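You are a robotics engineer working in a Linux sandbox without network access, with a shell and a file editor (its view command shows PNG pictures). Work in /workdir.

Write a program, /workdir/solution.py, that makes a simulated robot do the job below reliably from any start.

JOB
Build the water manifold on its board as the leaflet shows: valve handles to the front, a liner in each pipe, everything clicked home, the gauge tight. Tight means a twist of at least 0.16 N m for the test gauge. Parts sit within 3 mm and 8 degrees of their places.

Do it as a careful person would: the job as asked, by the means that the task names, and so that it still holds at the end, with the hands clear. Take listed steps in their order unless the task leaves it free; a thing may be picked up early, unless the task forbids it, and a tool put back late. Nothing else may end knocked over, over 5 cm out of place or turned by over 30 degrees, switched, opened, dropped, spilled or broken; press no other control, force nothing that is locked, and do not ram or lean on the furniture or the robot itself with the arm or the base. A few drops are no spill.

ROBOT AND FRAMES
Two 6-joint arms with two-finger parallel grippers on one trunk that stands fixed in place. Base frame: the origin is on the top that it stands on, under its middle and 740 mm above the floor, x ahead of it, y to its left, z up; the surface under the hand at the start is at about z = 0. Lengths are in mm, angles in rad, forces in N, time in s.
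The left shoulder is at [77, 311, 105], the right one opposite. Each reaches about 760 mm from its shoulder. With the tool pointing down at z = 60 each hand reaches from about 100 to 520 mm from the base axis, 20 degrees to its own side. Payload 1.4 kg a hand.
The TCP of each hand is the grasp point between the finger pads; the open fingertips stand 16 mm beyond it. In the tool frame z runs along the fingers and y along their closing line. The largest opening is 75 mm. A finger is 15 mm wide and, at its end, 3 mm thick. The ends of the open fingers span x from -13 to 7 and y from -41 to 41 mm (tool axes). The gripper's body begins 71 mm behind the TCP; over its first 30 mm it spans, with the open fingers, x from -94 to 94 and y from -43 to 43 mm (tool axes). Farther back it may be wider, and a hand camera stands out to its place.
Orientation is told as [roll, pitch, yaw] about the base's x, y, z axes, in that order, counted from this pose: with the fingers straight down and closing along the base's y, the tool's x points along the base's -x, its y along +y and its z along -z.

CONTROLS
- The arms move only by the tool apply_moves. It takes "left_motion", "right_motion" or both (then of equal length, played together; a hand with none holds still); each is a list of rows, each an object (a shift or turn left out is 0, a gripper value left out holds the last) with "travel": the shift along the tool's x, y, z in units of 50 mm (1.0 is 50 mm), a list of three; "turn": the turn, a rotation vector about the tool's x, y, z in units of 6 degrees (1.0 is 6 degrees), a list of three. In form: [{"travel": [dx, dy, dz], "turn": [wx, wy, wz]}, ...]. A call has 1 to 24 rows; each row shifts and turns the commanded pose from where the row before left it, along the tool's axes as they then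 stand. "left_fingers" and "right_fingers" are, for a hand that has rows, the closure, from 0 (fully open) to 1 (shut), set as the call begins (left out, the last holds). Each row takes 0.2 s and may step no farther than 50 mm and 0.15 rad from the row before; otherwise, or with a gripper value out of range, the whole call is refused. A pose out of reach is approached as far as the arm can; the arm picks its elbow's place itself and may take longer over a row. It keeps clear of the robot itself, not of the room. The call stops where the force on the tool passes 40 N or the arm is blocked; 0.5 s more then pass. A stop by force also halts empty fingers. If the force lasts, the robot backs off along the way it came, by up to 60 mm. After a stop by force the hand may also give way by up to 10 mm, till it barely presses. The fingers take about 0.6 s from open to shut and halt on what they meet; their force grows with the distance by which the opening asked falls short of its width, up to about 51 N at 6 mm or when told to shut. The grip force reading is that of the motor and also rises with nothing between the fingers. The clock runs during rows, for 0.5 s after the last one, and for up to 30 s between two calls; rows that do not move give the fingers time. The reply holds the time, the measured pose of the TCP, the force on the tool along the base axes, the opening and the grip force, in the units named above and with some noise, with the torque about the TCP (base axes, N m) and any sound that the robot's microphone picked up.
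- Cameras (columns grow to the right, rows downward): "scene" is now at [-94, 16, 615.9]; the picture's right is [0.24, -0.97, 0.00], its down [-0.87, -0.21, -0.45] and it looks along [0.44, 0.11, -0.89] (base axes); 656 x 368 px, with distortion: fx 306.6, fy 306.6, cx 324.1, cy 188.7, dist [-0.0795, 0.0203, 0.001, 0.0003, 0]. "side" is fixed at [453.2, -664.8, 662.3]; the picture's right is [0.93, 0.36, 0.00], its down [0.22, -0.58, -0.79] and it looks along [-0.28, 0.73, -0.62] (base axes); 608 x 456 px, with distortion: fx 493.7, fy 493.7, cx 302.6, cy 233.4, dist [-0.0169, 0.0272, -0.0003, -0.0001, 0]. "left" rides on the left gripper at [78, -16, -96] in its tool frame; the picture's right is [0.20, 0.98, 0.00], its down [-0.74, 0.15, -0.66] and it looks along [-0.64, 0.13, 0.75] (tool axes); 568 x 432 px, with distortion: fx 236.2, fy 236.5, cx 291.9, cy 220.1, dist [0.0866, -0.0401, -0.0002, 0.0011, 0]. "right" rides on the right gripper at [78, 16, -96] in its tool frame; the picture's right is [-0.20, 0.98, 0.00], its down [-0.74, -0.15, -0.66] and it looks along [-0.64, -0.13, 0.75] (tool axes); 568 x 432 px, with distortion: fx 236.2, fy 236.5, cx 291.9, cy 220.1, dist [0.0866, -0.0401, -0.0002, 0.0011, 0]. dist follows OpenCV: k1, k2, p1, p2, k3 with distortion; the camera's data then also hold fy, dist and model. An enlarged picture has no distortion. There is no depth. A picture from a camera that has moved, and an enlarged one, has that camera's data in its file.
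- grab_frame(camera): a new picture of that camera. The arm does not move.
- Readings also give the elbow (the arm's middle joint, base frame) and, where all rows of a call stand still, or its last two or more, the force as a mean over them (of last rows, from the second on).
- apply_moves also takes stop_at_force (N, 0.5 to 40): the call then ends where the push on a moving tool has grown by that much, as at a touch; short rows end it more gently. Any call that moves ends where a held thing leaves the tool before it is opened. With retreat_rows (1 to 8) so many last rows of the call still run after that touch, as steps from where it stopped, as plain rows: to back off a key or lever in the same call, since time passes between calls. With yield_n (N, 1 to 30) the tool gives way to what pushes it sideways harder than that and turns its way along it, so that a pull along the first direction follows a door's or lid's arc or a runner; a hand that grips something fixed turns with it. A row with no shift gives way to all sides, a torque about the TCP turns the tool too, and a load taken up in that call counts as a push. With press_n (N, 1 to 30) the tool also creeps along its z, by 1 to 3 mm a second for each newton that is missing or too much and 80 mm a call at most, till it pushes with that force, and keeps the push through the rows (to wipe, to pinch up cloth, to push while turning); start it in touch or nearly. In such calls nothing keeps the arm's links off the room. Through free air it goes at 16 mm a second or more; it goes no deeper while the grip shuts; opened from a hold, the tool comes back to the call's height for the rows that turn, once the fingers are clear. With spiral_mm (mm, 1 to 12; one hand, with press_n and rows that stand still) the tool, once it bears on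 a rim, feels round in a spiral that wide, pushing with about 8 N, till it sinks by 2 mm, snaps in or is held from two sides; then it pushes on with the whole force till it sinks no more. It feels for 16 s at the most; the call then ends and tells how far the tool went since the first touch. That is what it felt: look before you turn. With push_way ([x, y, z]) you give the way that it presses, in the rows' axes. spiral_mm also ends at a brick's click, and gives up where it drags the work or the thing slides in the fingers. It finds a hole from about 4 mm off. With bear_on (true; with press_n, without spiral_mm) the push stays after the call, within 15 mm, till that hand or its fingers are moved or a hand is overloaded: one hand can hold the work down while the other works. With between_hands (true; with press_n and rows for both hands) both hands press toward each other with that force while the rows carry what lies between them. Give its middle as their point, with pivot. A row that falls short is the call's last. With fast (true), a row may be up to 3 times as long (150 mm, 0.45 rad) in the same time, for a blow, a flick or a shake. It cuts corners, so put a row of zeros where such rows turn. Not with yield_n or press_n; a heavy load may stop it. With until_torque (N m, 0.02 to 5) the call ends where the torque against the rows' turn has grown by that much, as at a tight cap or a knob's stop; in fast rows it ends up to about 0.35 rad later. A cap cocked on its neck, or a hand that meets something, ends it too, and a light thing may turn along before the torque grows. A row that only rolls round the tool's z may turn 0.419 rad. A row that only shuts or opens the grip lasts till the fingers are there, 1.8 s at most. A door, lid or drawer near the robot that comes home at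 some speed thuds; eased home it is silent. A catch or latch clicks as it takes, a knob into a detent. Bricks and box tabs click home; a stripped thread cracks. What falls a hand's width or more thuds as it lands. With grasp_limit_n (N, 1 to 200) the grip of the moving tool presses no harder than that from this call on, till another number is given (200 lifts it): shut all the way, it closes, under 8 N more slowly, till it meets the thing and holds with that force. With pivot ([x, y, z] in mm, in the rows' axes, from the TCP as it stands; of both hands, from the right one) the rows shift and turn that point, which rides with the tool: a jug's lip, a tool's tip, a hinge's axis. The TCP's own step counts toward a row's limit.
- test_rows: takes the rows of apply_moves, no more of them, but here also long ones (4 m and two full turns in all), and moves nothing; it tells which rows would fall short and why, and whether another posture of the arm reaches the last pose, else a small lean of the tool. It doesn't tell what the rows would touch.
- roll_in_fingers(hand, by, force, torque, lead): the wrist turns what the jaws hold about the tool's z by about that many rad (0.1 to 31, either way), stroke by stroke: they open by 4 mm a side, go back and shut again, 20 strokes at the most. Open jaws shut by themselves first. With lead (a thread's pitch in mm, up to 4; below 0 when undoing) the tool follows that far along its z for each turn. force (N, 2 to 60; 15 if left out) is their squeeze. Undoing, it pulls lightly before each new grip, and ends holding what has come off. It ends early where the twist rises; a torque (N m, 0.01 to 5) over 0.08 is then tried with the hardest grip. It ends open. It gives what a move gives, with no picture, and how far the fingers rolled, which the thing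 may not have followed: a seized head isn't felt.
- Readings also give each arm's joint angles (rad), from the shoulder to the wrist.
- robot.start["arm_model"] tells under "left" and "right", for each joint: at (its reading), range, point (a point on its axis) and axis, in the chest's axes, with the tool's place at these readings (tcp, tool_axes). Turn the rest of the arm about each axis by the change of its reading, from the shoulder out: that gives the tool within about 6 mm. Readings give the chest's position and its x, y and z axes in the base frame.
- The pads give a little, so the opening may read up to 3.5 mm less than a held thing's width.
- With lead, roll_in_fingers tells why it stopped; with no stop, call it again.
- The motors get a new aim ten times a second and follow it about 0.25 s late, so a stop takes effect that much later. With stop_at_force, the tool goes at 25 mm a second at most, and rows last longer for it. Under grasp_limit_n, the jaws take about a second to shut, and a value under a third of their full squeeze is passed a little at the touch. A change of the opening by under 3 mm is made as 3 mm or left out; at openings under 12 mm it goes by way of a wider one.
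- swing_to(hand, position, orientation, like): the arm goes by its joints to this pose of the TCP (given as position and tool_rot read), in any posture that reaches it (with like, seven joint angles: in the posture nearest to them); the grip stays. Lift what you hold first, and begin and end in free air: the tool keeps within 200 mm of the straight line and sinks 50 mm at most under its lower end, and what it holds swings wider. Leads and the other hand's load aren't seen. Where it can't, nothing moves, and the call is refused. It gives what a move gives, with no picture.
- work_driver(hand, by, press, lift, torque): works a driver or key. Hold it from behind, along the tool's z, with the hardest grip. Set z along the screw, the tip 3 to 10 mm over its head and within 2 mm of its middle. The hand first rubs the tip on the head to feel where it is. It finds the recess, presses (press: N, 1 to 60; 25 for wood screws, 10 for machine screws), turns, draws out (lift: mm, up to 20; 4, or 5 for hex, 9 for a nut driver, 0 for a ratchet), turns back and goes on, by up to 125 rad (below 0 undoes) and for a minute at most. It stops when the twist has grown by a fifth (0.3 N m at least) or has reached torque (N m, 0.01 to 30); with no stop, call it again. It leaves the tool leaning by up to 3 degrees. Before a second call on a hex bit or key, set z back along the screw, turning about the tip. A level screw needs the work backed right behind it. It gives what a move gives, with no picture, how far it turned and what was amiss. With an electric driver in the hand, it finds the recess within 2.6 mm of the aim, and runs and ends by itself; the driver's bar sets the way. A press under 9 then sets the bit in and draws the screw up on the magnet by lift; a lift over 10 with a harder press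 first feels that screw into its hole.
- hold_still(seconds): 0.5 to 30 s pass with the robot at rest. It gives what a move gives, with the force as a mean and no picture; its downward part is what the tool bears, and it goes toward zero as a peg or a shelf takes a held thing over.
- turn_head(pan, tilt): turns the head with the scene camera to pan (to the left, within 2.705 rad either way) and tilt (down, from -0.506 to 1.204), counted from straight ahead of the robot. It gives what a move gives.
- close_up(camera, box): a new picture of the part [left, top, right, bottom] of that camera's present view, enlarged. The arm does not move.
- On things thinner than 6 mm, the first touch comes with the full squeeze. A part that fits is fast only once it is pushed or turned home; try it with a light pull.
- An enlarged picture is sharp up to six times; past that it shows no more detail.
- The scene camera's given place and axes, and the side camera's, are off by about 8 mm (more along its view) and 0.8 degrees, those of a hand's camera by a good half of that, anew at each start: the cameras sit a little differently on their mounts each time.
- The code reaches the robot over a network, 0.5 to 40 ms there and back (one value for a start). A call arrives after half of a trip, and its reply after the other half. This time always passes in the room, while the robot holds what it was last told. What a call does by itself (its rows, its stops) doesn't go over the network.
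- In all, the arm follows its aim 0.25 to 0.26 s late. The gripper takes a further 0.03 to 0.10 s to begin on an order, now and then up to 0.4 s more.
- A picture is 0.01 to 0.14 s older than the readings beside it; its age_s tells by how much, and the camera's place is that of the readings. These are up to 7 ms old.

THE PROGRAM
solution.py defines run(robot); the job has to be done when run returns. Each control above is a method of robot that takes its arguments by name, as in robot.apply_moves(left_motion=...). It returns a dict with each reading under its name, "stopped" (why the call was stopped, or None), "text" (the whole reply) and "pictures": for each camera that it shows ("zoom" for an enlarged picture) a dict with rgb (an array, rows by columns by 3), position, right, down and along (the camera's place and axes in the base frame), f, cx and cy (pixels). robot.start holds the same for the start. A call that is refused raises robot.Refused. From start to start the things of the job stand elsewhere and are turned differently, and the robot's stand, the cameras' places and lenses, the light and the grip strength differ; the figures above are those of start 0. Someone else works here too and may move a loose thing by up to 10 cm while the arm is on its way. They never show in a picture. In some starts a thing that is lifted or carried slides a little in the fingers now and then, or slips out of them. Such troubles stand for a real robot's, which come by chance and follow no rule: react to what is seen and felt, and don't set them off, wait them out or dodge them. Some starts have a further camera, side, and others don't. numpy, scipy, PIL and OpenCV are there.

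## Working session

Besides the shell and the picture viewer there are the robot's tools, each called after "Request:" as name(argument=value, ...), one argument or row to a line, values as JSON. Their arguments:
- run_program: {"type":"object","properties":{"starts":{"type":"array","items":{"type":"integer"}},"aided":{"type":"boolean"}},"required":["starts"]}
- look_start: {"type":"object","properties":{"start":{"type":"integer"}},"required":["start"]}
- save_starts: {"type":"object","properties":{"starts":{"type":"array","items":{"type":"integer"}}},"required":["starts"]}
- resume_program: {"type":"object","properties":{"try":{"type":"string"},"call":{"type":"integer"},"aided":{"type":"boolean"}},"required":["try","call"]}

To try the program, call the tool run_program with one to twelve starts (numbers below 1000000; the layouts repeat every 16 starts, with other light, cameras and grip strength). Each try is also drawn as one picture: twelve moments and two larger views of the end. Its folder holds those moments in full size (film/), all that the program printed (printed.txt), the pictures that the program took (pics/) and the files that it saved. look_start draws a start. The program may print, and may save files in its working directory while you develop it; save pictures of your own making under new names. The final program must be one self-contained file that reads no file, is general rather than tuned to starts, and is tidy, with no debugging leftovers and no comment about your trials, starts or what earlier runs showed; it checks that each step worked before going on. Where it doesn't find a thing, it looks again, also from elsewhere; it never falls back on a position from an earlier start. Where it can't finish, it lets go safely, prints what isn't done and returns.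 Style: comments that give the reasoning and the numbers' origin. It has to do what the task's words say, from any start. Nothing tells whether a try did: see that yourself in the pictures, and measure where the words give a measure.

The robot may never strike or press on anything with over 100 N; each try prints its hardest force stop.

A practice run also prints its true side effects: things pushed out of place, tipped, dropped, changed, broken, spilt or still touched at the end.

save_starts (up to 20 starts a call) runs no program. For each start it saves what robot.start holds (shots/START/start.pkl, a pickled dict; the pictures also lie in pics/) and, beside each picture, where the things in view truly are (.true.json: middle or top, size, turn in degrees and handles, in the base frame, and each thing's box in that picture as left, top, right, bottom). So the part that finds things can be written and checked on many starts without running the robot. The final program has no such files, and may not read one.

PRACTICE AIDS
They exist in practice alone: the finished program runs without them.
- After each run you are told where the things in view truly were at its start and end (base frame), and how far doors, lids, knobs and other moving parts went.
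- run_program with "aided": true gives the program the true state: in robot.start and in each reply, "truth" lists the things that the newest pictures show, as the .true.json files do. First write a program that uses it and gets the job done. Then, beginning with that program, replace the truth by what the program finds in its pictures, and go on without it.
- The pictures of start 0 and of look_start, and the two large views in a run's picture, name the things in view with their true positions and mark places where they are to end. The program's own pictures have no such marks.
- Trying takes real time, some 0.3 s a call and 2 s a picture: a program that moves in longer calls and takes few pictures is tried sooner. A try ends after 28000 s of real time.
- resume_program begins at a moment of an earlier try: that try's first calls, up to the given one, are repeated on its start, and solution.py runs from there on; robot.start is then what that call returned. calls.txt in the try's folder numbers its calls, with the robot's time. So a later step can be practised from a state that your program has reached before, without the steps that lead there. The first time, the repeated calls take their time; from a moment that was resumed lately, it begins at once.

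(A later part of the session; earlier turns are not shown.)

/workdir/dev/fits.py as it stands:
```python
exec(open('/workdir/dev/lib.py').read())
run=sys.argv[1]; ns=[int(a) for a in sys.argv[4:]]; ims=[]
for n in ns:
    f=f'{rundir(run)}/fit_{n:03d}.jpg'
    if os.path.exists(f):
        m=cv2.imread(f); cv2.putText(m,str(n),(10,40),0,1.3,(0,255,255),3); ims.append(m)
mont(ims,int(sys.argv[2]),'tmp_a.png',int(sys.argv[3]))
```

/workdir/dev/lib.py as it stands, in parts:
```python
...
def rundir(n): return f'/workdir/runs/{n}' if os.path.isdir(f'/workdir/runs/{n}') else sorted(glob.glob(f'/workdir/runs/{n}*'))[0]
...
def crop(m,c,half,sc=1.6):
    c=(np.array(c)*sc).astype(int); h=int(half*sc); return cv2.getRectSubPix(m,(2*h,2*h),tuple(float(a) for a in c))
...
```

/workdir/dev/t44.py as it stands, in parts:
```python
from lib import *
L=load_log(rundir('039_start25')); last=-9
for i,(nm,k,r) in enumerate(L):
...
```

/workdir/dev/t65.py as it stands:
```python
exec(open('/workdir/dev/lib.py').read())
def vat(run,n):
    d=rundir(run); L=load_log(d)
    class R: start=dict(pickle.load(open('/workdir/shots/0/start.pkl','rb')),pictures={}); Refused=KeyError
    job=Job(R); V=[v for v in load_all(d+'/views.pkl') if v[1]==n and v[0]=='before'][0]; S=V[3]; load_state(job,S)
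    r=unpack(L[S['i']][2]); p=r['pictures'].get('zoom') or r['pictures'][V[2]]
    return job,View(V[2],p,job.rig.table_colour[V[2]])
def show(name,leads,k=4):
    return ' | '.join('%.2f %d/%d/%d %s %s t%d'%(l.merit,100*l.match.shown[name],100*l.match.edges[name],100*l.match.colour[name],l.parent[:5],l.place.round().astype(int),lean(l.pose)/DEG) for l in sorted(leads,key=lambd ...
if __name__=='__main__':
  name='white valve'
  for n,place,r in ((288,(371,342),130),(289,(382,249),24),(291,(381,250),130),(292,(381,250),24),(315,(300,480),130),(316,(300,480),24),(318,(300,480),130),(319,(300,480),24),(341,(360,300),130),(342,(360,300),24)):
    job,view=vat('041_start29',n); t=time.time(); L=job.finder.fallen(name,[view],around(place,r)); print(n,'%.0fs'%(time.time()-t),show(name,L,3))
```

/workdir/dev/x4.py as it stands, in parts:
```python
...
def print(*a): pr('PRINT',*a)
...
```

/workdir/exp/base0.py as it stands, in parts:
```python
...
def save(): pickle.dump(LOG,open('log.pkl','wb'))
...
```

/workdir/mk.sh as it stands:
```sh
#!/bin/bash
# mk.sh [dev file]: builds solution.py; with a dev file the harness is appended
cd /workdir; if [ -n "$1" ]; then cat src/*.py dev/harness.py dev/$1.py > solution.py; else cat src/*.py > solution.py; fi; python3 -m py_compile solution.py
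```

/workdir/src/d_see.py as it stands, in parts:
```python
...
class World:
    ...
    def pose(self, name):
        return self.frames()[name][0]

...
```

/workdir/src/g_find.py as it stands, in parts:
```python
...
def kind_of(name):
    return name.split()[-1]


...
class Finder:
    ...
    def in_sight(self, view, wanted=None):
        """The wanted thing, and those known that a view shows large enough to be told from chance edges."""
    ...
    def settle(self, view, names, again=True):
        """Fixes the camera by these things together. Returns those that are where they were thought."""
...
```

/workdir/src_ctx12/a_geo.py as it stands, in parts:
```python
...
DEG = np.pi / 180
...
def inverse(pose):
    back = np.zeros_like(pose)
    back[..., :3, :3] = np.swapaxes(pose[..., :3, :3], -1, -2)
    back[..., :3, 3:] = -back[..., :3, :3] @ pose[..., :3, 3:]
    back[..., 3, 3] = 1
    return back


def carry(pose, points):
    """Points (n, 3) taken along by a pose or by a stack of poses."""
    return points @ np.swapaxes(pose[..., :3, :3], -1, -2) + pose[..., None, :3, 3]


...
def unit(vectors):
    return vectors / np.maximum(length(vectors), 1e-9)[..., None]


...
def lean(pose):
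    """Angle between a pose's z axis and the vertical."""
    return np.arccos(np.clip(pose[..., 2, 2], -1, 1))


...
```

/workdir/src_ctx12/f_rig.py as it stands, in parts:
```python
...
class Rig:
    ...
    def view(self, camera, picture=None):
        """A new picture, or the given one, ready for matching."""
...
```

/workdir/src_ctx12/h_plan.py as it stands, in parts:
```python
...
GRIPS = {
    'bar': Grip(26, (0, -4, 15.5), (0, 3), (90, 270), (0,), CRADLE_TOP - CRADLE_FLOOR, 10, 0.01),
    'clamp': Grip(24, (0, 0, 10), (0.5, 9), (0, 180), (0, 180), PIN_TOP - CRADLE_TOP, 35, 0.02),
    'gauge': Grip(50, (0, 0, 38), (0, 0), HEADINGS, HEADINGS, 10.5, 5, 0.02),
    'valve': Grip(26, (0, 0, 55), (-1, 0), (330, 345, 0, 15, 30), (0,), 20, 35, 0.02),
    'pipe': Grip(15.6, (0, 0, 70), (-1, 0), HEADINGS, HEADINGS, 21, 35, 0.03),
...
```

Request:
run_program(
  starts=[113,114,117,126],
  aided=false,
)

```text
start 113: the program ran to its end; ended at 1039 s after 818 calls; force stops 0; side effects: none; picture: runs/048_start113/film.png
truly, at the start (base frame, mm): brass manifold bar middle [374.0, 98.0, 26.0], turned -106.0 degrees; pipe liner middle [285.0, -127.0, 18.0], turned -90.0 degrees; pipe liner middle [286.0, -169.0, 18.0], turned -85.0 degrees; pipe liner middle [285.0, -211.0, 18.0], turned -90.0 degrees; pipe liner middle [285.0, -254.0, 18.0], turned -80.0 degrees; saddle clamp middle [400.0, 493.0, 9.0], turned -60.0 degrees; saddle clamp middle [385.0, 385.0, 9.0], turned -62.0 degrees; test gauge middle [390.0, 565.0, 31.0], turned -90.0 degrees; red ball valve middle [293.0, 539.0, 33.0], turned -118.0 degrees; blue ball valve middle [210.0, 585.0, 33.0], turned -87.0 degrees; white ball valve middle [254.0, 422.0, 33.0], turned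 -113.0 degrees; orange ball valve middle [183.0, 507.0, 33.0], turned -75.0 degrees; red pipe length middle [360.0, -169.0, 48.0], turned -90.0 degrees; blue pipe length middle [360.0, -253.0, 48.0], turned -90.0 degrees; white pipe length middle [360.0, -127.0, 48.0], turned -90.0 degrees; orange pipe length middle [360.0, -211.0, 48.0], turned -90.0 degrees
truly, at the end (base frame, mm): brass manifold bar middle [255.0, 145.0, 56.0], turned -90.0 degrees; pipe liner middle [255.0, 197.0, 182.0], turned -59.0 degrees; pipe liner middle [254.0, 141.0, 182.0], turned -72.0 degrees; pipe liner middle [254.0, 86.0, 182.0], turned -76.0 degrees; pipe liner middle [254.0, 29.0, 182.0], turned -36.0 degrees; saddle clamp middle [255.0, 308.0, 65.0], turned -90.0 degrees; saddle clamp middle [255.0, -18.0, 65.0], turned -90.0 degrees; test gauge middle [255.0, 257.0, 81.0], turned -165.0 degrees; red ball valve middle [249.0, 197.0, 94.0], turned -89.0 degrees; blue ball valve middle [249.0, 141.0, 94.0], turned -89.0 degrees; white ball valve middle [249.0, 85.0, 94.0], turned -85.0 degrees; orange ball valve middle [249.0, 29.0, 94.0], turned -89.0 degrees; red pipe length middle [255.0, 197.0, 148.0], turned -59.0 degrees; blue pipe length middle [255.0, 141.0, 148.0], turned -44.0 degrees; white pipe length middle [255.0, 85.0, 148.0], turned -60.0 degrees; orange pipe length middle [255.0, 29.0, 148.0], turned -45.0 degrees

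start 114: the program ran to its end; ended at 1010 s after 805 calls; force stops 0; side effects: none; picture: runs/048_start114/film.png
truly, at the start (base frame, mm): brass manifold bar middle [354.0, 253.0, 26.0], turned -79.0 degrees; pipe liner middle [285.0, -77.0, 18.0], turned -90.0 degrees; pipe liner middle [285.0, -119.0, 18.0], turned -90.0 degrees; pipe liner middle [285.0, -161.0, 18.0], turned -90.0 degrees; pipe liner middle [285.0, -203.0, 18.0], turned -90.0 degrees; saddle clamp middle [266.0, 497.0, 9.0], turned -100.0 degrees; saddle clamp middle [372.0, 489.0, 9.0], turned -55.0 degrees; test gauge middle [390.0, 615.0, 31.0], turned -90.0 degrees; red ball valve middle [301.0, 551.0, 33.0], turned -70.0 degrees; blue ball valve middle [151.0, 536.0, 33.0], turned -126.0 degrees; white ball valve middle [192.0, 432.0, 33.0], turned -115.0 degrees; orange ball valve middle [121.0, 447.0, 33.0], turned -128.0 degrees; red pipe length middle [360.0, -119.0, 48.0], turned -90.0 degrees; blue pipe length middle [360.0, -203.0, 48.0], turned -90.0 degrees; white pipe length middle [360.0, -77.0, 48.0], turned -90.0 degrees; orange pipe length middle [360.0, -161.0, 48.0], turned -90.0 degrees
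truly, at the end (base frame, mm): brass manifold bar middle [255.0, 195.0, 56.0], turned -90.0 degrees; pipe liner middle [255.0, 247.0, 182.0], turned -45.0 degrees; pipe liner middle [255.0, 191.0, 182.0], turned -58.0 degrees; pipe liner middle [254.0, 136.0, 182.0], turned -117.0 degrees; pipe liner middle [255.0, 80.0, 182.0], turned -66.0 degrees; saddle clamp middle [255.0, 358.0, 65.0], turned -90.0 degrees; saddle clamp middle [255.0, 32.0, 65.0], turned -90.0 degrees; test gauge middle [255.0, 307.0, 81.0], turned 150.0 degrees; red ball valve middle [249.0, 247.0, 94.0], turned -90.0 degrees; blue ball valve middle [249.0, 191.0, 94.0], turned -89.0 degrees; white ball valve middle [249.0, 135.0, 94.0], turned -89.0 degrees; orange ball valve middle [249.0, 79.0, 94.0], turned -89.0 degrees; red pipe length middle [255.0, 247.0, 148.0], turned -29.0 degrees; blue pipe length middle [255.0, 191.0, 148.0], turned -44.0 degrees; white pipe length middle [254.0, 136.0, 148.0], turned -89.0 degrees; orange pipe length middle [255.0, 79.0, 148.0], turned -59.0 degrees

start 117: the program ran to its end; ended at 2983 s after 1204 calls; force stops 0; side effects: none; picture: runs/048_start117/film.png
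truly, at the start (base frame, mm): brass manifold bar middle [384.0, 190.0, 26.0], turned -98.0 degrees; pipe liner middle [285.0, -127.0, 18.0], turned -90.0 degrees; pipe liner middle [285.0, -169.0, 18.0], turned -90.0 degrees; pipe liner middle [285.0, -211.0, 18.0], turned -90.0 degrees; pipe liner middle [285.0, -253.0, 18.0], turned -90.0 degrees; saddle clamp middle [282.0, 461.0, 9.0], turned -63.0 degrees; saddle clamp middle [415.0, 403.0, 9.0], turned -103.0 degrees; test gauge middle [390.0, 565.0, 31.0], turned -90.0 degrees; red ball valve middle [306.0, 546.0, 33.0], turned -82.0 degrees; blue ball valve middle [225.0, 592.0, 33.0], turned -60.0 degrees; white ball valve middle [229.0, 362.0, 33.0], turned -90.0 degrees; orange ball valve middle [147.0, 418.0, 33.0], turned -56.0 degrees; red pipe length middle [360.0, -169.0, 48.0], turned -90.0 degrees; blue pipe length middle [360.0, -253.0, 48.0], turned -90.0 degrees; white pipe length middle [360.0, -127.0, 48.0], turned -90.0 degrees; orange pipe length middle [360.0, -211.0, 48.0], turned -90.0 degrees
truly, at the end (base frame, mm): brass manifold bar middle [255.0, 145.0, 56.0], turned -90.0 degrees; pipe liner middle [255.0, 197.0, 182.0], turned -63.0 degrees; pipe liner middle [254.0, 139.0, 182.0], turned -74.0 degrees; pipe liner middle [255.0, 85.0, 182.0], turned -53.0 degrees; pipe liner middle [255.0, 29.0, 182.0], turned -44.0 degrees; saddle clamp middle [255.0, -18.0, 65.0], turned -90.0 degrees; saddle clamp middle [255.0, 308.0, 65.0], turned -90.0 degrees; test gauge middle [255.0, 257.0, 81.0], turned -76.0 degrees; red ball valve middle [249.0, 197.0, 94.0], turned -90.0 degrees; blue ball valve middle [249.0, 141.0, 94.0], turned -90.0 degrees; white ball valve middle [249.0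, 85.0, 94.0], turned -90.0 degrees; orange ball valve middle [249.0, 29.0, 94.0], turned -91.0 degrees; red pipe length middle [255.0, 197.0, 148.0], turned -46.0 degrees; blue pipe length middle [254.0, 140.0, 148.0], turned -44.0 degrees; white pipe length middle [255.0, 85.0, 148.0], turned -60.0 degrees; orange pipe length middle [255.0, 29.0, 148.0], turned -45.0 degrees

start 126: the program ran to its end; ended at 1248 s after 999 calls; force stops 0; side effects: none; picture: runs/048_start126/film.png
truly, at the start (base frame, mm): brass manifold bar middle [377.0, -140.0, 26.0], turned -91.0 degrees; pipe liner middle [285.0, -427.0, 18.0], turned -90.0 degrees; pipe liner middle [285.0, -469.0, 18.0], turned -90.0 degrees; pipe liner middle [284.0, -511.0, 18.0], turned -89.0 degrees; pipe liner middle [285.0, -553.0, 18.0], turned -90.0 degrees; saddle clamp middle [271.0, 228.0, 9.0], turned -109.0 degrees; saddle clamp middle [286.0, 165.0, 9.0], turned -81.0 degrees; test gauge middle [390.0, 265.0, 31.0], turned -90.0 degrees; red ball valve middle [168.0, 90.0, 33.0], turned -72.0 degrees; blue ball valve middle [235.0, 295.0, 33.0], turned -68.0 degrees; white ball valve middle [168.0, 16.0, 33.0], turned -100.0 degrees; orange ball valve middle [294.0, 66.0, 33.0], turned -97.0 degrees; red pipe length middle [360.0, -469.0, 48.0], turned -90.0 degrees; blue pipe length middle [360.0, -553.0, 48.0], turned -90.0 degrees; white pipe length middle [360.0, -427.0, 48.0], turned -90.0 degrees; orange pipe length middle [360.0, -511.0, 48.0], turned -90.0 degrees
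truly, at the end (base frame, mm): brass manifold bar middle [255.0, -155.0, 56.0], turned -90.0 degrees; pipe liner middle [255.0, -103.0, 182.0], turned -14.0 degrees; pipe liner middle [255.0, -159.0, 182.0], turned -29.0 degrees; pipe liner middle [254.0, -215.0, 182.0], turned -15.0 degrees; pipe liner middle [254.0, -271.0, 182.0], turned -33.0 degrees; saddle clamp middle [255.0, 8.0, 65.0], turned -90.0 degrees; saddle clamp middle [255.0, -318.0, 65.0], turned 90.0 degrees; test gauge middle [255.0, -43.0, 81.0], turned -45.0 degrees; red ball valve middle [249.0, -103.0, 94.0], turned -90.0 degrees; blue ball valve middle [249.0, -159.0, 94.0], turned -90.0 degrees; white ball valve middle [249.0, -215.0, 94.0], turned -90.0 degrees; orange ball valve middle [249.0, -271.0, 94.0], turned -90.0 degrees; red pipe length middle [255.0, -103.0, 148.0], turned 46.0 degrees; blue pipe length middle [255.0, -159.0, 148.0], turned 1.0 degrees; white pipe length middle [255.0, -215.0, 148.0], turned -60.0 degrees; orange pipe length middle [255.0, -271.0, 148.0], turned -44.0 degrees
```

```bash
cd /workdir && cat s.sh; for s in 113 114 117 126; do echo "== $s"; grep -E "inspected|looked|PRINT|NOT HOME|POSTP|END|!!|heard: (pop|thud)" runs/048_start$s/out.txt | cut -c1-140 | head -40; done
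```

```text
#!/bin/bash
# s.sh run[_startN]: only what is out of the ordinary
for d in runs/$1*; do echo "== $d"; grep -v "  fit \|  steer \|checkpoint\|  push \| sight \| cross \| lowered\| pressed 1\| heard: snap\( |.*\)*$\|>> [a-z_]* stops so far\| aim (\| plan \| picked \|[0-9] HOME " $d/out.txt | sed 's/true@.*//; s/\.0\([], ]\)/\1/g; s/  */ /g; s/\[ /[/g' | cut -c1-${2:-140} | uniq -f2 -c | sed 's/^ *1 //' | head -${3:-30}; done
== 113
685  888 NOT HOME red cap off [ 0.1 -0.1  1.7 -2.8 -1.5  0. ] 
709  915 PRINT Trying again: the left arm was stopped.
818 1039 PRINT The manifold is built.
818 1039 END cpu 104
== 114
378  528 NOT HOME blue pipe off [ 0.2 -0.4  1.6 -2.8  9.9 -0. ] 
620  827 NOT HOME red cap off [-0.  -0.3  1.6  3.1  0.3  0. ] 
747  944 PRINT Trying again: the white cap does not enter its seat.
805 1010 PRINT The manifold is built.
805 1010 END cpu 109
== 117
375  504 NOT HOME red pipe off [-0.5  0.2  2.  17.4  8.4 -0. ] 
569  733 NOT HOME blue liner  
593  830 looked again blue liner ('table', array([ 284., -181.,   24.]), 'tilt 180', 'cpu 130', '')
596  840 inspected blue liner False cpu 134
598  854 looked again blue liner ('table', array([399., 529.,   8.]), 'tilt 50', 'cpu 135', '')
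602  861 inspected blue liner False cpu 140
604  873 looked again blue liner ('table', array([421., 595.,   6.]), 'tilt 84', 'cpu 140', '')
608  881 inspected blue liner False cpu 145
610  892 looked again blue liner ('table', array([293., -48.,  24.]), 'tilt 84', 'cpu 145', '')
613  904 inspected blue liner False cpu 149
615  917 PRINT Trying again: the blue liner is not to be found.
637 1004 looked again blue liner ('table', array([385., 527.,  20.]), 'tilt 110', 'cpu 198', '')
641 1011 inspected blue liner False cpu 202
643 1022 looked again blue liner ('table', array([310., 240.,  24.]), 'tilt 84', 'cpu 203', '')
647 1031 inspected blue liner False cpu 207
649 1044 looked again blue liner ('table', array([ 359., -279.,   26.]), 'tilt 50', 'cpu 207', '')
652 1055 inspected blue liner False cpu 213
654 1068 looked again blue liner ('table', array([411., 526.,   4.]), 'tilt 50', 'cpu 214', '')
657 1075 inspected blue liner False cpu 217
659 1085 PRINT Trying again: the blue liner is not to be found.
681 1170 looked again blue liner ('table', array([401., 533.,   7.]), 'tilt 84', 'cpu 264', '')
685 1178 inspected blue liner False cpu 269
687 1190 looked again blue liner ('table', array([310.,  -1.,  24.]), 'tilt 84', 'cpu 269', '')
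691 1201 inspected blue liner False cpu 275
694 1218 looked again blue liner ('table', array([422., 592.,   7.]), 'tilt 84', 'cpu 275', '')
697 1225 inspected blue liner False cpu 278
699 1235 looked again blue liner ('table', array([306., 239.,  33.]), 'tilt 135', 'cpu 278', '')
702 1244 inspected blue liner False cpu 281
704 1256 PRINT Trying again: the blue liner is not to be found.
726 1339 looked again blue liner ('table', array([401., 527.,   7.]), 'tilt 84', 'cpu 326', '')
730 1346 inspected blue liner False cpu 330
732 1356 looked again blue liner ('table', array([305.,  -0.,  31.]), 'tilt 135', 'cpu 330', '')
735 1367 inspected blue liner False cpu 335
737 1382 looked again blue liner ('table', array([421., 592.,   7.]), 'tilt 84', 'cpu 335', '')
741 1389 inspected blue liner False cpu 340
743 1401 looked again blue liner ('table', array([ 396., -114.,    6.]), 'tilt 84', 'cpu 340', '')
747 1411 inspected blue liner ('table', array([361., -99.,   7.]), 'tilt 88') cpu 346
747 1411 PRINT Trying again: no grasp takes the blue liner to its place.
749 1418 POSTPONED blue liner
806 1476 inspected blue liner ('table', array([ 392., -108.,    6.]), 'tilt 82') cpu 358
== 126
 29   71 PRINT Trying again: the bar has shifted in the fingers.
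525  732 NOT HOME blue valve off [ 0.5  0.2 12.1  2.2  4.9 -0.1] 
895 1128 PRINT Trying again: the right arm was stopped.
999 1248 PRINT The manifold is built.
999 1248 END cpu 111
```

```bash
cd /workdir && python3 - <<'E'
from PIL import Image
import glob
ims=[]
for s in (113,114,117,126):
    im=Image.open(f'runs/048_start{s}/film.png'); print(im.size); ims.append(im)
print(sorted(glob.glob('runs/048_start113/film/*'))[-4:])
E
```

```text
(1280, 1000)
(1280, 1000)
(1280, 1000)
(1280, 1000)
['runs/048_start113/film/08_657s.png', 'runs/048_start113/film/09_767s.png', 'runs/048_start113/film/10_898s.png', 'runs/048_start113/film/11_1039s.png']
```

```bash
cd /workdir && cat > dev/ends.py <<'E'
# ends.py RUN s1 s2 ...: crops the large end views of each try into one sheet
import sys
from PIL import Image, ImageDraw
run=sys.argv[1]; S=sys.argv[2:]
W,H=640,400
sheet=Image.new('RGB',(2*W,H*((len(S)+1)//2)))
for i,s in enumerate(S):
    im=Image.open(f'/workdir/runs/{run}_start{s}/film.png').crop((0,520,640,1000)).resize((W,H))
    ImageDraw.Draw(im).text((5,5),s,fill='red'); sheet.paste(im,(i%2*W,i//2*H))
sheet.save('/workdir/tmp_a.png')
E
tail -n 3 runs/048_start117/out.txt | cut -c1-100; grep -E "inspected|looked|PRINT|HOME|POSTP|END|!!|heard: (pop|thud)" runs/048_start117/out.txt | cut -c1-120 | awk '$1>800' | head -50
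```

```text
1204 2983 PRINT Stopping: the blue liner could not be fitted.
1204 2983 PRINT Not fitted: blue liner, red cap, blue cap, white cap, orange cap.
1204 2983 END cpu 955
803 1472 HOME orange liner off [ 0.2 -0.  -0.1 -1.   6.9 -0. ] 
806 1476 inspected blue liner ('table', array([ 392., -108.,    6.]), 'tilt 82') cpu 358
806 1476 PRINT Trying again: no grasp takes the blue liner to its place.
810 1483 inspected blue liner False cpu 361
812 1496 PRINT Trying again: the blue liner is not to be found.
834 1583 looked again blue liner ('table', array([375., 557.,   7.]), 'tilt 84', 'cpu 409', '')
838 1590 inspected blue liner False cpu 414
840 1601 looked again blue liner ('table', array([407., 524.,  10.]), 'tilt 50', 'cpu 414', '')
843 1609 inspected blue liner False cpu 417
845 1619 looked again blue liner ('table', array([305., 238.,  33.]), 'tilt 135', 'cpu 418', '')
848 1629 inspected blue liner False cpu 421
850 1640 looked again blue liner ('table', array([292., -50.,  24.]), 'tilt 84', 'cpu 421', '')
853 1651 inspected blue liner False cpu 425
855 1665 PRINT Trying again: the blue liner is not to be found.
877 1752 looked again blue liner ('table', array([302.,  -2.,  36.]), 'tilt 135', 'cpu 477', '')
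881 1763 inspected blue liner False cpu 483
883 1778 looked again blue liner ('table', array([375., 544.,  12.]), 'tilt 50', 'cpu 483', '')
887 1785 inspected blue liner False cpu 487
889 1796 looked again blue liner ('table', array([305., 238.,  33.]), 'tilt 135', 'cpu 488', '')
893 1805 inspected blue liner False cpu 494
895 1820 looked again blue liner ('table', array([239.,  -2.,  28.]), 'tilt 135', 'cpu 494', '')
900 1834 inspected blue liner False cpu 501
903 1853 PRINT Trying again: the blue liner is not to be found.
903 1853 POSTPONED blue liner
925 1939 looked again blue liner ('table', array([301.,  -2.,  37.]), 'tilt 135', 'cpu 552', '')
928 1950 inspected blue liner False cpu 556
930 1965 looked again blue liner ('table', array([421., 591.,   6.]), 'tilt 84', 'cpu 556', '')
934 1973 inspected blue liner False cpu 562
936 1985 looked again blue liner ('table', array([ 367., -286.,   32.]), 'tilt 135', 'cpu 562', '')
939 1996 inspected blue liner False cpu 566
941 2009 looked again blue liner ('table', array([311., 240.,  24.]), 'tilt 84', 'cpu 567', '')
945 2018 inspected blue liner False cpu 573
947 2032 PRINT Trying again: the blue liner is not to be found.
969 2118 looked again blue liner ('table', array([310.,  -1.,  24.]), 'tilt 84', 'cpu 621', '')
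973 2129 inspected blue liner False cpu 628
975 2145 looked again blue liner ('table', array([401., 592.,   7.]), 'tilt 84', 'cpu 628', '')
979 2152 inspected blue liner False cpu 633
981 2166 looked again blue liner ('table', array([310., 262.,  24.]), 'tilt 84', 'cpu 634', '')
984 2177 inspected blue liner False cpu 640
986 2189 looked again blue liner ('table', array([ 368., -220.,   31.]), 'tilt 110', 'cpu 640', '')
990 2199 inspected blue liner ('table', array([360., -89.,   7.]), 'tilt 90') cpu 647
993 2208 inspected blue liner ('table', array([ 360., -100.,    7.]), 'tilt 88') cpu 653
993 2208 PRINT Trying again: no grasp takes the blue liner to its place.
998 2217 inspected blue liner ('table', array([361., -98.,   6.]), 'tilt 87') cpu 659
998 2217 PRINT Trying again: no grasp takes the blue liner to its place.
1003 2226 inspected blue liner ('table', array([360., -98.,   7.]), 'tilt 88') cpu 664
1003 2226 PRINT Trying again: no grasp takes the blue liner to its place.
1005 2232 POSTPONED blue liner
1007 2242 PRINT Trying again: the blue liner is not to be found.
1029 2328 looked again blue liner ('table', array([ 397., -113.,    6.]), 'tilt 84', 'cpu 712', '')
```

View /workdir/runs/048_start117/film.png

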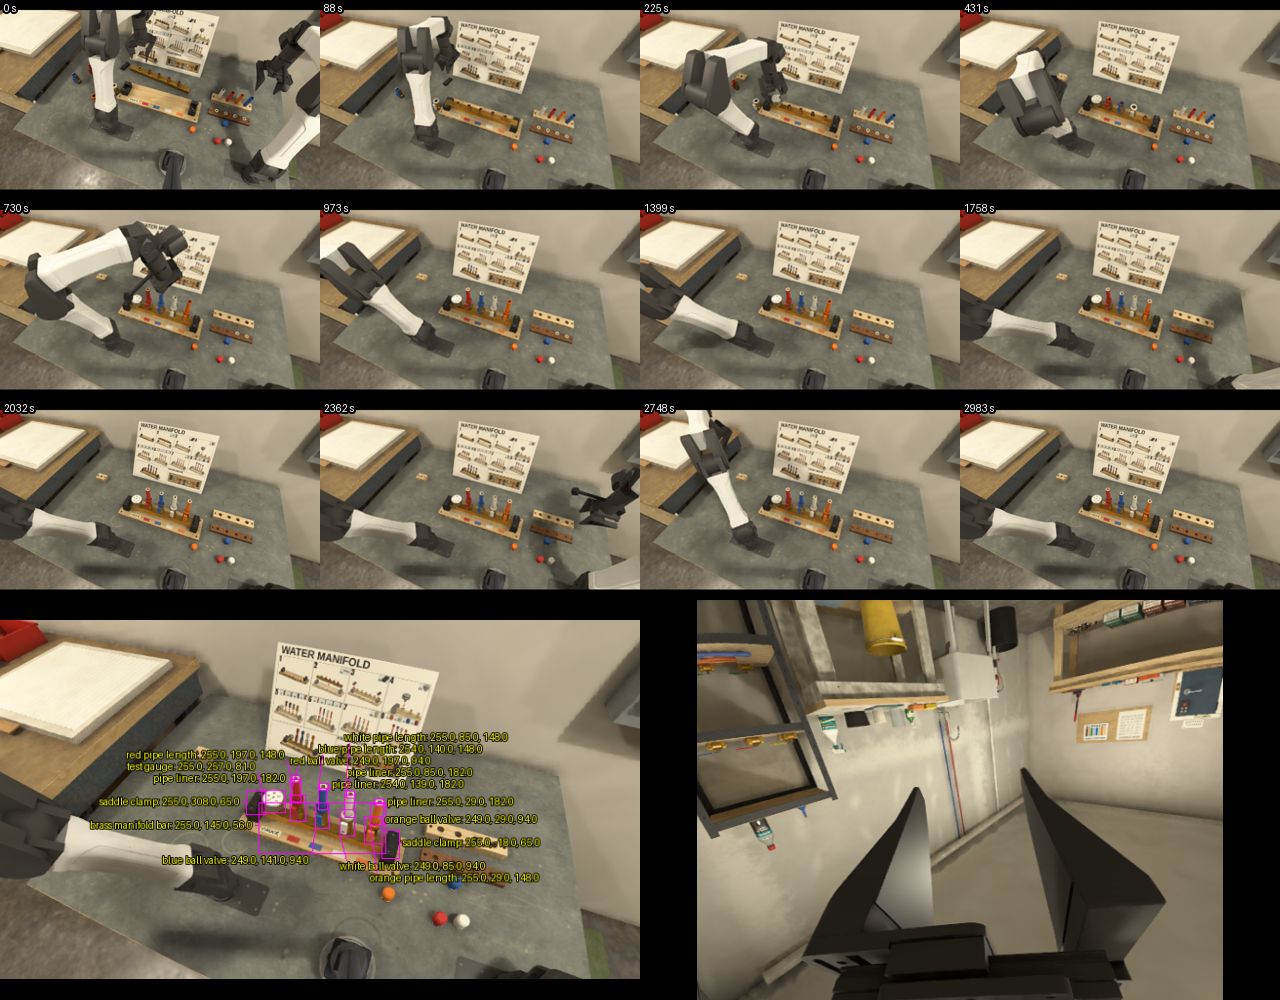

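```bash
cd /workdir && awk '$1>=560 && $1<=572' runs/048_start117/out.txt | cut -c1-190 | head -40; python3 dev/fits.py 048_start117 3 426 563 566 569 2>&1 | tail -2; ls runs/048_start117 | grep -v state | head -20
```

```text
563  728    fit left strain 2.2 blue pipe 44/88/94; white valve 29/91/95; white pipe 49/81/74
563  728    fit left strain 0.3 blue liner 42/92/68
563  728 sight off [  0.1   0.4  11.4  -2.3 -13.7  -0.1] hold [-1.1 -1.8  2.4 -3.2  5.8 -0.2] 
564  729 lowered off [  1.1  -0.3  10.5 -10.1  -6.6   1.8]
569  733    fit left strain 7.2 red pipe 14/93/89; red liner 13/90/50; blue valve 39/91/85; blue pipe 64/84/95; blue liner 61/92/83; white valve 71/79/95; white pipe 80/68/82
569  733 NOT HOME blue liner  
calls.txt
film
film.png
first.pkl
fit_000.jpg
fit_002.jpg
fit_005.jpg
fit_007.jpg
fit_008.jpg
fit_009.jpg
fit_010.jpg
fit_011.jpg
fit_012.jpg
fit_013.jpg
fit_016.jpg
fit_023.jpg
fit_025.jpg
fit_028.jpg
fit_040.jpg
fit_048.jpg
```

View /workdir/tmp_a.png

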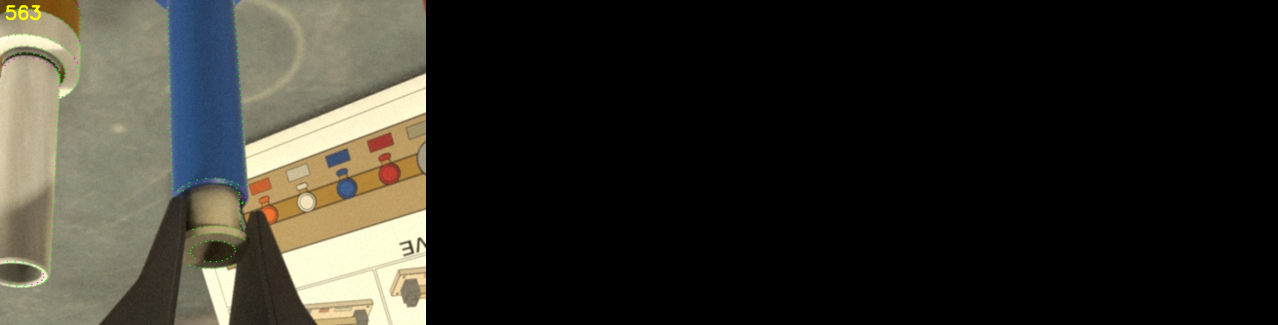

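```bash
cd /workdir && f(){ awk -v a=$2 -v b=$3 '$1>=a && $1<=b' runs/048_start$1/out.txt | grep -v "  fit \| steer \|checkpoint" | sed 's/  */ /g' | cut -c1-${4:-130}; }; echo 113; f 113 660 712 | grep -v "push\|sight\|cross" ; echo 114; f 114 690 765 | grep -v push | head -42
```

```text
113
663 864 picked red cap width 23.9 hold [ 0.1 1.6 3.1 1.6 0.6 -0. ]
680 883 lowered off [ 1. -1.6 1.8 -22.8 -4.9 1. ]
685 888 NOT HOME red cap off [ 0.1 -0.1 1.7 -2.8 -1.5 0. ] 
685 888 plan red cap left 1.76 pitch 15 red pipe 
687 890 plan red cap left 1.75 pitch 15 red pipe 
692 895 picked red cap width 24.2 hold [ 0.4 -0.2 -1. -0.4 -0.2 -0. ]
693 896 lowered off [ 0.6 -0.8 0.8 -18.1 -5.9 0.2]
699 902 >> apply_moves heard: snap
700 903 pressed 1
705 907 HOME red cap off [ 0.3 -0.6 0.3 -7.9 -7.2 0. ] 
705 907 plan blue cap left 3.00 pitch 30 blue pipe 
707 912 plan blue cap left 2.99 pitch 30 blue pipe 
709 915 >> apply_moves left hand out of reach, approached as far as the arm can: row 3 (row 3: the arm would meet the robot's body
709 915 PRINT Trying again: the left arm was stopped.
711 917 plan blue cap left 4.82 pitch 35 blue pipe 
114
690 904 sight off [ 2.2 -1.4 21.1 -19.8 -5.7 2. ] hold [ 0.7 -1.7 2.8 -0.7 0.1 -0. ] 
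693 906 sight off [ 0.2 -1.1 26.5 -0.1 -4.1 -4.5] hold [ 0.7 -1.7 2.8 -0.8 0.1 -0. ] 
694 906 cross off [-0.3 -0.6 26.7 -4.4 -5.4 -4.6] 
699 910 sight off [ 2.2 -0.8 21.4 -13.7 -3.4 4.6] hold [ 0.7 -1.7 2.8 -0.8 0.1 -0. ] 
702 912 sight off [ 1.2 0.6 27.7 -6.7 -4.2 2. ] hold [ 0.6 -1.8 2.8 -0.8 0.1 -0. ] 
703 912 cross off [ 0.6 1.2 28. -14.9 -5.4 1.8] 
709 917 sight off [ 3. -1.1 21.5 -11.7 -4.4 1.5] hold [ 0.7 -1.8 2.8 -0.8 0.1 -0. ] 
712 919 sight off [-0.5 -0.9 26.4 10. 1.6 -4.3] hold [ 0.7 -1.8 2.8 -0.8 0.1 -0. ] 
713 919 cross off [-0.9 -0.6 26.5 7.8 1.4 -4.4] 
717 923 sight off [ 1.1 -2. 21.5 -19.3 -7.7 3.2] hold [ 0.7 -1.8 2.8 -0.8 0.1 -0. ] 
719 924 sight off [ -0.9 2.3 25. -13.1 -9.2 3.5] hold [ 0.6 -1.8 2.8 -0.8 0.1 -0. ] 
720 924 cross off [ -1.1 2.5 25.1 -16.5 -9.4 3.8] 
725 929 sight off [ 2.2 0.2 21.7 -17.2 -5.4 3.6] hold [ 0.7 -1.8 2.8 -0.8 0.1 -0. ] 
727 930 sight off [-0.3 -1. 26.5 -6.9 -6.2 -0.4] hold [ 0.7 -1.8 2.8 -0.8 0.1 -0. ] 
728 930 cross off [-0.6 -0.8 26.6 -9.4 -6.6 -0.2] 
732 934 sight off [ 2. -3.1 21.4 -5.2 -5.1 -2.2] hold [ 0.6 -1.8 2.8 -0.8 0.1 -0. ] 
734 935 sight off [-2.9 2.1 25.9 -9.1 -1.1 -3.9] hold [ 0.7 -1.9 2.8 -0.8 0.1 -0. ] 
735 935 cross off [ -3.1 2.3 26. -13.1 -1.5 -3.7] 
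739 939 sight off [ 1.5 -0.7 21.6 -17.8 -4.4 -0.3] hold [ 0.6 -1.8 2.8 -0.7 0.1 -0. ] 
741 940 sight off [ 1.6 -1.2 24.5 12.8 -0.8 -3.3] hold [ 0.7 -1.8 2.8 -0.8 0. -0. ] 
742 940 cross off [ 1.1 -0.8 24.6 9.8 -1.7 -3.2] 
747 944 sight off [ 2.6 -2.3 21.2 -19.9 -8.4 -1.4] hold [ 0.7 -1.8 2.8 -0.8 0. -0. ] 
747 944 PRINT Trying again: the white cap does not enter its seat.
750 947 sight off [ -0.4 -0.4 49.6 -18.4 -8.1 -1.7] hold [ 0.7 -2.2 2.5 -0.8 -0. -0. ] 
752 949 sight off [-1.1 -0.2 28. -0.9 -2.7 -4.7] hold [ 0.7 -1.8 2.8 -0.7 0. -0. ] 
753 949 cross off [-1.2 -0.1 28.1 -3. -2.9 -4.5] 
759 954 sight off [ 2.8 -2.4 14.7 8.9 5.6 -0.8] hold [ 0.7 -1.9 2.8 -0.8 0. -0. ] 
762 959 lowered off [ 1.6 -2.7 3.3 -24.6 -7.9 -1.1]
765 961 >> apply_moves heard: snap
```

```bash
cd /workdir && awk '$1>=741 && $1<=760' runs/048_start114/out.txt | grep -v checkpoint | sed 's/  */ /g' | cut -c1-170 | head -40; grep "plan white cap" runs/048_start114/out.txt | cut -c1-80; python3 dev/fits.py 048_start114 3 426 741 742 747 752 753 759 2>&1 | tail -2
```

```text
741 940 fit left strain 1.6 pipe rack 48/96/88; blue cap 33/92/69; white pipe 33/81/96; white liner 22/67/27; orange valve 22/91/92; orange pipe 64/91/95; orange liner 59
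741 940 fit left strain 0.1 white cap 66/96/56
741 940 sight off [ 1.6 -1.2 24.5 12.8 -0.8 -3.3] hold [ 0.7 -1.8 2.8 -0.8 0. -0. ] 
742 940 fit scene strain 3.1 bar 9/90/91; red valve 47/84/72; red pipe 13/89/92; blue valve 91/86/88; blue pipe 35/97/85; blue cap 78/92/94; white valve 63/92/90; white p
742 940 fit scene strain 0.0 
742 940 cross off [ 1.1 -0.8 24.6 9.8 -1.7 -3.2] 
747 944 fit left strain 1.0 pipe rack 47/96/88; blue cap 33/84/67; white pipe 26/90/96; orange valve 20/91/92; orange pipe 65/93/95; orange liner 59/95/28
747 944 fit left strain 0.1 white cap 66/96/51
747 944 sight off [ 2.6 -2.3 21.2 -19.9 -8.4 -1.4] hold [ 0.7 -1.8 2.8 -0.8 0. -0. ] 
747 944 PRINT Trying again: the white cap does not enter its seat.
750 947 fit left strain 2.8 board 11/72/83; bar 5/70/30; pipe rack 77/91/96; liner rack 100/96/96; second clamp 57/74/81; red cap 38/84/81; blue valve 14/80/89; blue pipe
750 947 fit left strain 0.8 white cap 67/92/43
750 947 sight off [ -0.4 -0.4 49.6 -18.4 -8.1 -1.7] hold [ 0.7 -2.2 2.5 -0.8 -0. -0. ] 
752 949 fit left strain 1.7 pipe rack 51/97/95; blue cap 29/93/69; white pipe 32/90/96; white liner 38/75/83; orange valve 16/90/91; orange pipe 63/92/91; orange liner 59
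752 949 fit left strain 0.7 white cap 66/98/42
752 949 sight off [-1.1 -0.2 28. -0.9 -2.7 -4.7] hold [ 0.7 -1.8 2.8 -0.7 0. -0. ] 
753 949 fit scene strain 2.0 bar 8/91/91; red valve 49/81/73; red pipe 16/84/82; blue valve 91/86/87; blue pipe 35/95/83; blue cap 83/88/89; white valve 62/91/90; white p
753 949 fit scene strain 0.0 
753 949 cross off [-1.2 -0.1 28.1 -3. -2.9 -4.5] 
759 954 fit left strain 1.5 pipe rack 46/94/95; blue cap 33/86/58; white pipe 27/94/96; orange valve 32/96/88; orange pipe 66/91/91; orange liner 59/95/26
759 954 fit left strain 0.2 white cap 66/97/54
759 954 sight off [ 2.8 -2.4 14.7 8.9 5.6 -0.8] hold [ 0.7 -1.9 2.8 -0.8 0. -0. ] 
671  881 plan white cap left 2.47 pitch 30 white pipe 
673  885 plan white cap left 2.46 pitch 30 white pipe 
```

View /workdir/tmp_a.png

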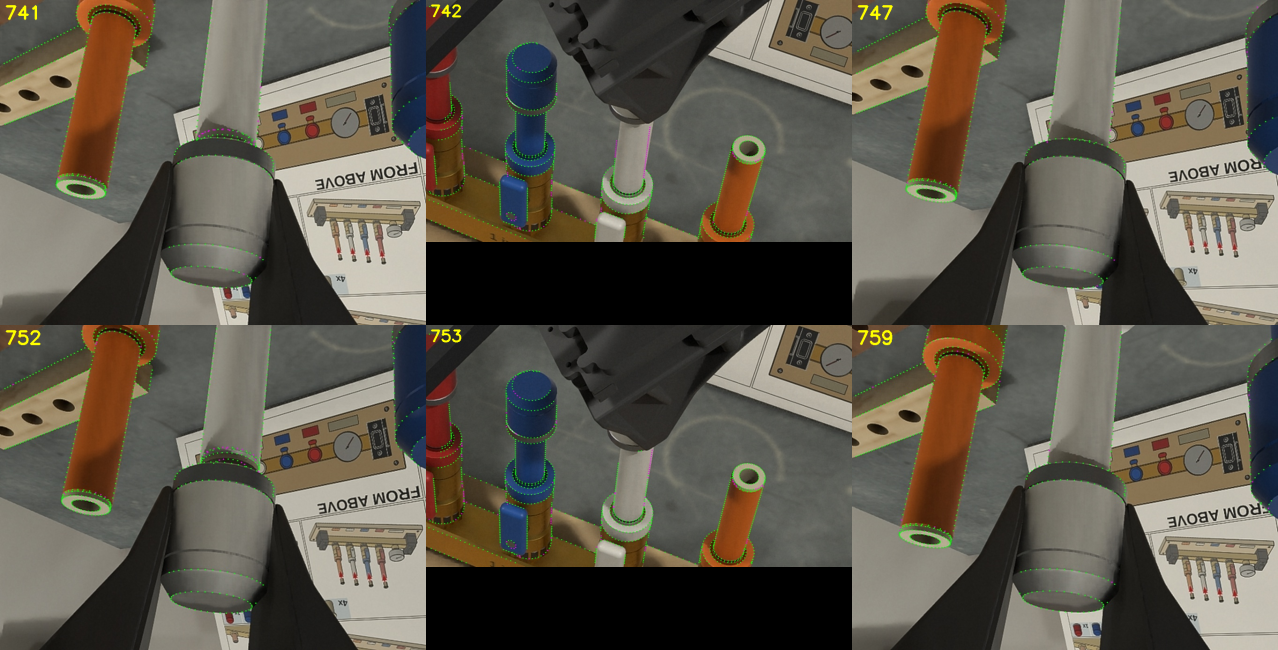

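```bash
cd /workdir && cat > dev/t68.py <<'E'
import re,glob,numpy as np
np.set_printoptions(precision=1,suppress=True,linewidth=170)
M={'bar':None,'clamp':None,'gauge':10.5,'valve':20,'pipe':21,'liner':18.1,'cap':22}
tot={}
for f in sorted(glob.glob('/workdir/runs/03[5-9]_*/out.txt')+glob.glob('/workdir/runs/04[0-9]_*/out.txt')):
    name=None; seq=[]
    for l in open(f):
        m=re.match(r'\s*(\d+)\s+\d+ (picked (.*) width|sight off \[(.*?)\]|lowered)',l)
        if not m: continue
        if m[3]: name=m[3]; seq=[]
        elif m[4]: seq.append(np.array(m[4].split(),float))
        elif name and M.get(name.split()[-1]) and seq:
            k=name.split()[-1]; mouth=M[k]
            rim=[s for s in seq if mouth-2.6<s[2]<mouth+1.5]; fin=seq[-1]
            if fin[2]<mouth-2.5 and abs(fin[:2]).max()<8 and fin[2]>0:
                tot.setdefault(k,[]).append((len(rim),np.hypot(*fin[:2])))
                if rim: print(f.split('/')[-2],name,len(rim),'rim',' '.join(str(s[:2]) for s in rim[:3]),'in',fin[:3])
            seq=[]
for k,v in tot.items(): v=np.array(v); print(k,len(v),'with rim',(v[:,0]>0).sum(),'offset when in: median %.1f max %.1f'%(np.median(v[:,1]),v[:,1].max()))
E
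python3 dev/t68.py | cut -c1-130 | tail -50
```

```text
039_start28 orange pipe 3 rim [0.6 1.2] [-0.2  1.3] [1.6 0.6] in [-0.2 -0.1 13.6]
039_start28 white liner 1 rim [0.8 2.2] in [1.1 0.1 9.4]
039_start31 orange liner 1 rim [2.1 0.9] in [ 0.9  0.  11. ]
042_start32 orange pipe 1 rim [0.7 0.1] in [-0.5  0.2 14.1]
042_start32 blue cap 8 rim [ 0.2 -0.4] [-0.3 -0.1] [ 1.2 -0.3] in [-0.3 -0.3 18.3]
042_start32 orange cap 1 rim [ 2.5 -0.6] in [ 0.9 -0.1 16. ]
042_start35 orange pipe 1 rim [1.5 0.9] in [-0.2 -0.  12. ]
042_start35 orange liner 12 rim [ 3.5 -3. ] [ 1.3 -1.4] [ 1.6 -2.5] in [-0.   3.  12.7]
042_start35 orange cap 10 rim [2.5 0.8] [2.2 0.3] [ 3.  -0.1] in [ 4.3  0.1 18.2]
048_start113 blue pipe 1 rim [-0.3  0.3] in [-0.3 -0.9 13. ]
048_start113 white liner 1 rim [-0.8 -2.5] in [ 1.1 -1.6 11.5]
048_start114 white cap 8 rim [ 2.2 -1.4] [ 2.2 -0.8] [ 3.  -1.1] in [ 2.8 -2.4 14.7]
048_start117 red pipe 1 rim [ 0.2 -0.7] in [-0.3  0.2 14.1]
valve 38 with rim 0 offset when in: median 0.8 max 1.5
pipe 35 with rim 5 offset when in: median 0.5 max 1.9
liner 36 with rim 4 offset when in: median 0.6 max 3.0
cap 31 with rim 4 offset when in: median 2.0 max 4.3
```

```bash
cd /workdir && export OMP_NUM_THREADS=1 && ./mk.sh && cat > dev/t69.py <<'E'
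__name__='x'
exec(open('/workdir/dev/t65.py').read())
import re
kind=sys.argv[1]; mouth=GRIPS[kind].depth
for run in ('048_start113','048_start114','048_start126','039_start25','039_start28','039_start31'):
    d=rundir(run); name=None; last=None; todo=[]
    for l in open(d+'/out.txt'):
        m=re.match(r'\s*(\d+)\s+\d+ (picked (.*) width|sight off \[(.*?)\]|lowered)',l)
        if not m: continue
        if m[3]: name=m[3]; last=None
        elif m[4]: last=int(m[1]),np.array(m[4].split(),float)
        elif name and kind_of(name)==kind and last and 5<last[1][2]<mouth-2.5: todo.append((name,last[0])); last=None
    for name,n in todo:
        try: job,view=vat(run,n)
        except Exception as e: print(run,n,repr(e)[:60]); continue
        w=job.world; h=view.camera; job.finder.settle(view,job.finder.in_sight(view)); job.finder.held(view,name)
        under=name.split()[0]+(' valve' if kind=='pipe' else ' pipe')
        P=w.pose(under); T=w.pose(h); C=w.pose(name); o=(inverse(P)@C)[:3,3]*[1,1,0]
        ov=P[:3,:3]@o; los=C[:3,3]-w.pose(h+' camera')[:3,3]; los-=P[:3,2]*(los@P[:3,2]); los=unit(los); side=np.cross(P[:3,2],los)
        held=inverse(T)@C; gp=carry(held,np.array([GRIPS[kind].point],float))[0]
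        print(run[4:],name,h,'pitch %d'%(180-lean(T)/DEG),'along %.1f across %.1f'%(ov@los,ov@side),'grip point in tool',gp.round(1))
E
python3 dev/t69.py cap
```

```text
start113 red cap left pitch 45 along 2.1 across -0.4 grip point in tool [-3.4  0.4  0.9]
start113 blue cap left pitch 34 along 1.9 across -0.4 grip point in tool [-5.2  0.3  3. ]
start113 white cap left pitch 29 along 3.6 across 0.1 grip point in tool [-3.8  0.4  3.6]
start113 orange cap left pitch 14 along 2.3 across 0.2 grip point in tool [-2.2  0.4  1.4]
start114 red cap left pitch 40 along 2.9 across 0.1 grip point in tool [-4.9  0.5  1.5]
start114 blue cap left pitch 19 along 1.1 across -0.1 grip point in tool [-3.4  0.3  1.2]
start114 white cap left pitch 30 along 3.7 across -0.1 grip point in tool [-3.9  0.3  1.5]
start114 orange cap left pitch 18 along 1.9 across 0.3 grip point in tool [-3.5  0.3  3.2]
start126 red cap right pitch 15 along 1.4 across 0.2 grip point in tool [-0.6 -0.1  2.4]
start126 blue cap right pitch 14 along 1.6 across 0.0 grip point in tool [-0.3 -0.1  0.6]
start126 white cap right pitch 18 along 2.3 across 0.2 grip point in tool [-1.7  0.   2.3]
start126 orange cap right pitch 19 along 2.5 across 0.4 grip point in tool [-2.1 -0.1  4.1]
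039_start25 676 FileNotFoundError(2, 'No such file or directory')
039_start25 722 FileNotFoundError(2, 'No such file or directory')
039_start25 775 FileNotFoundError(2, 'No such file or directory')
039_start25 840 FileNotFoundError(2, 'No such file or directory')
039_start28 653 FileNotFoundError(2, 'No such file or directory')
039_start28 689 FileNotFoundError(2, 'No such file or directory')
039_start28 727 FileNotFoundError(2, 'No such file or directory')
039_start28 765 FileNotFoundError(2, 'No such file or directory')
039_start31 713 FileNotFoundError(2, 'No such file or directory')
039_start31 747 FileNotFoundError(2, 'No such file or directory')
039_start31 784 FileNotFoundError(2, 'No such file or directory')
039_start31 817 FileNotFoundError(2, 'No such file or directory')
```

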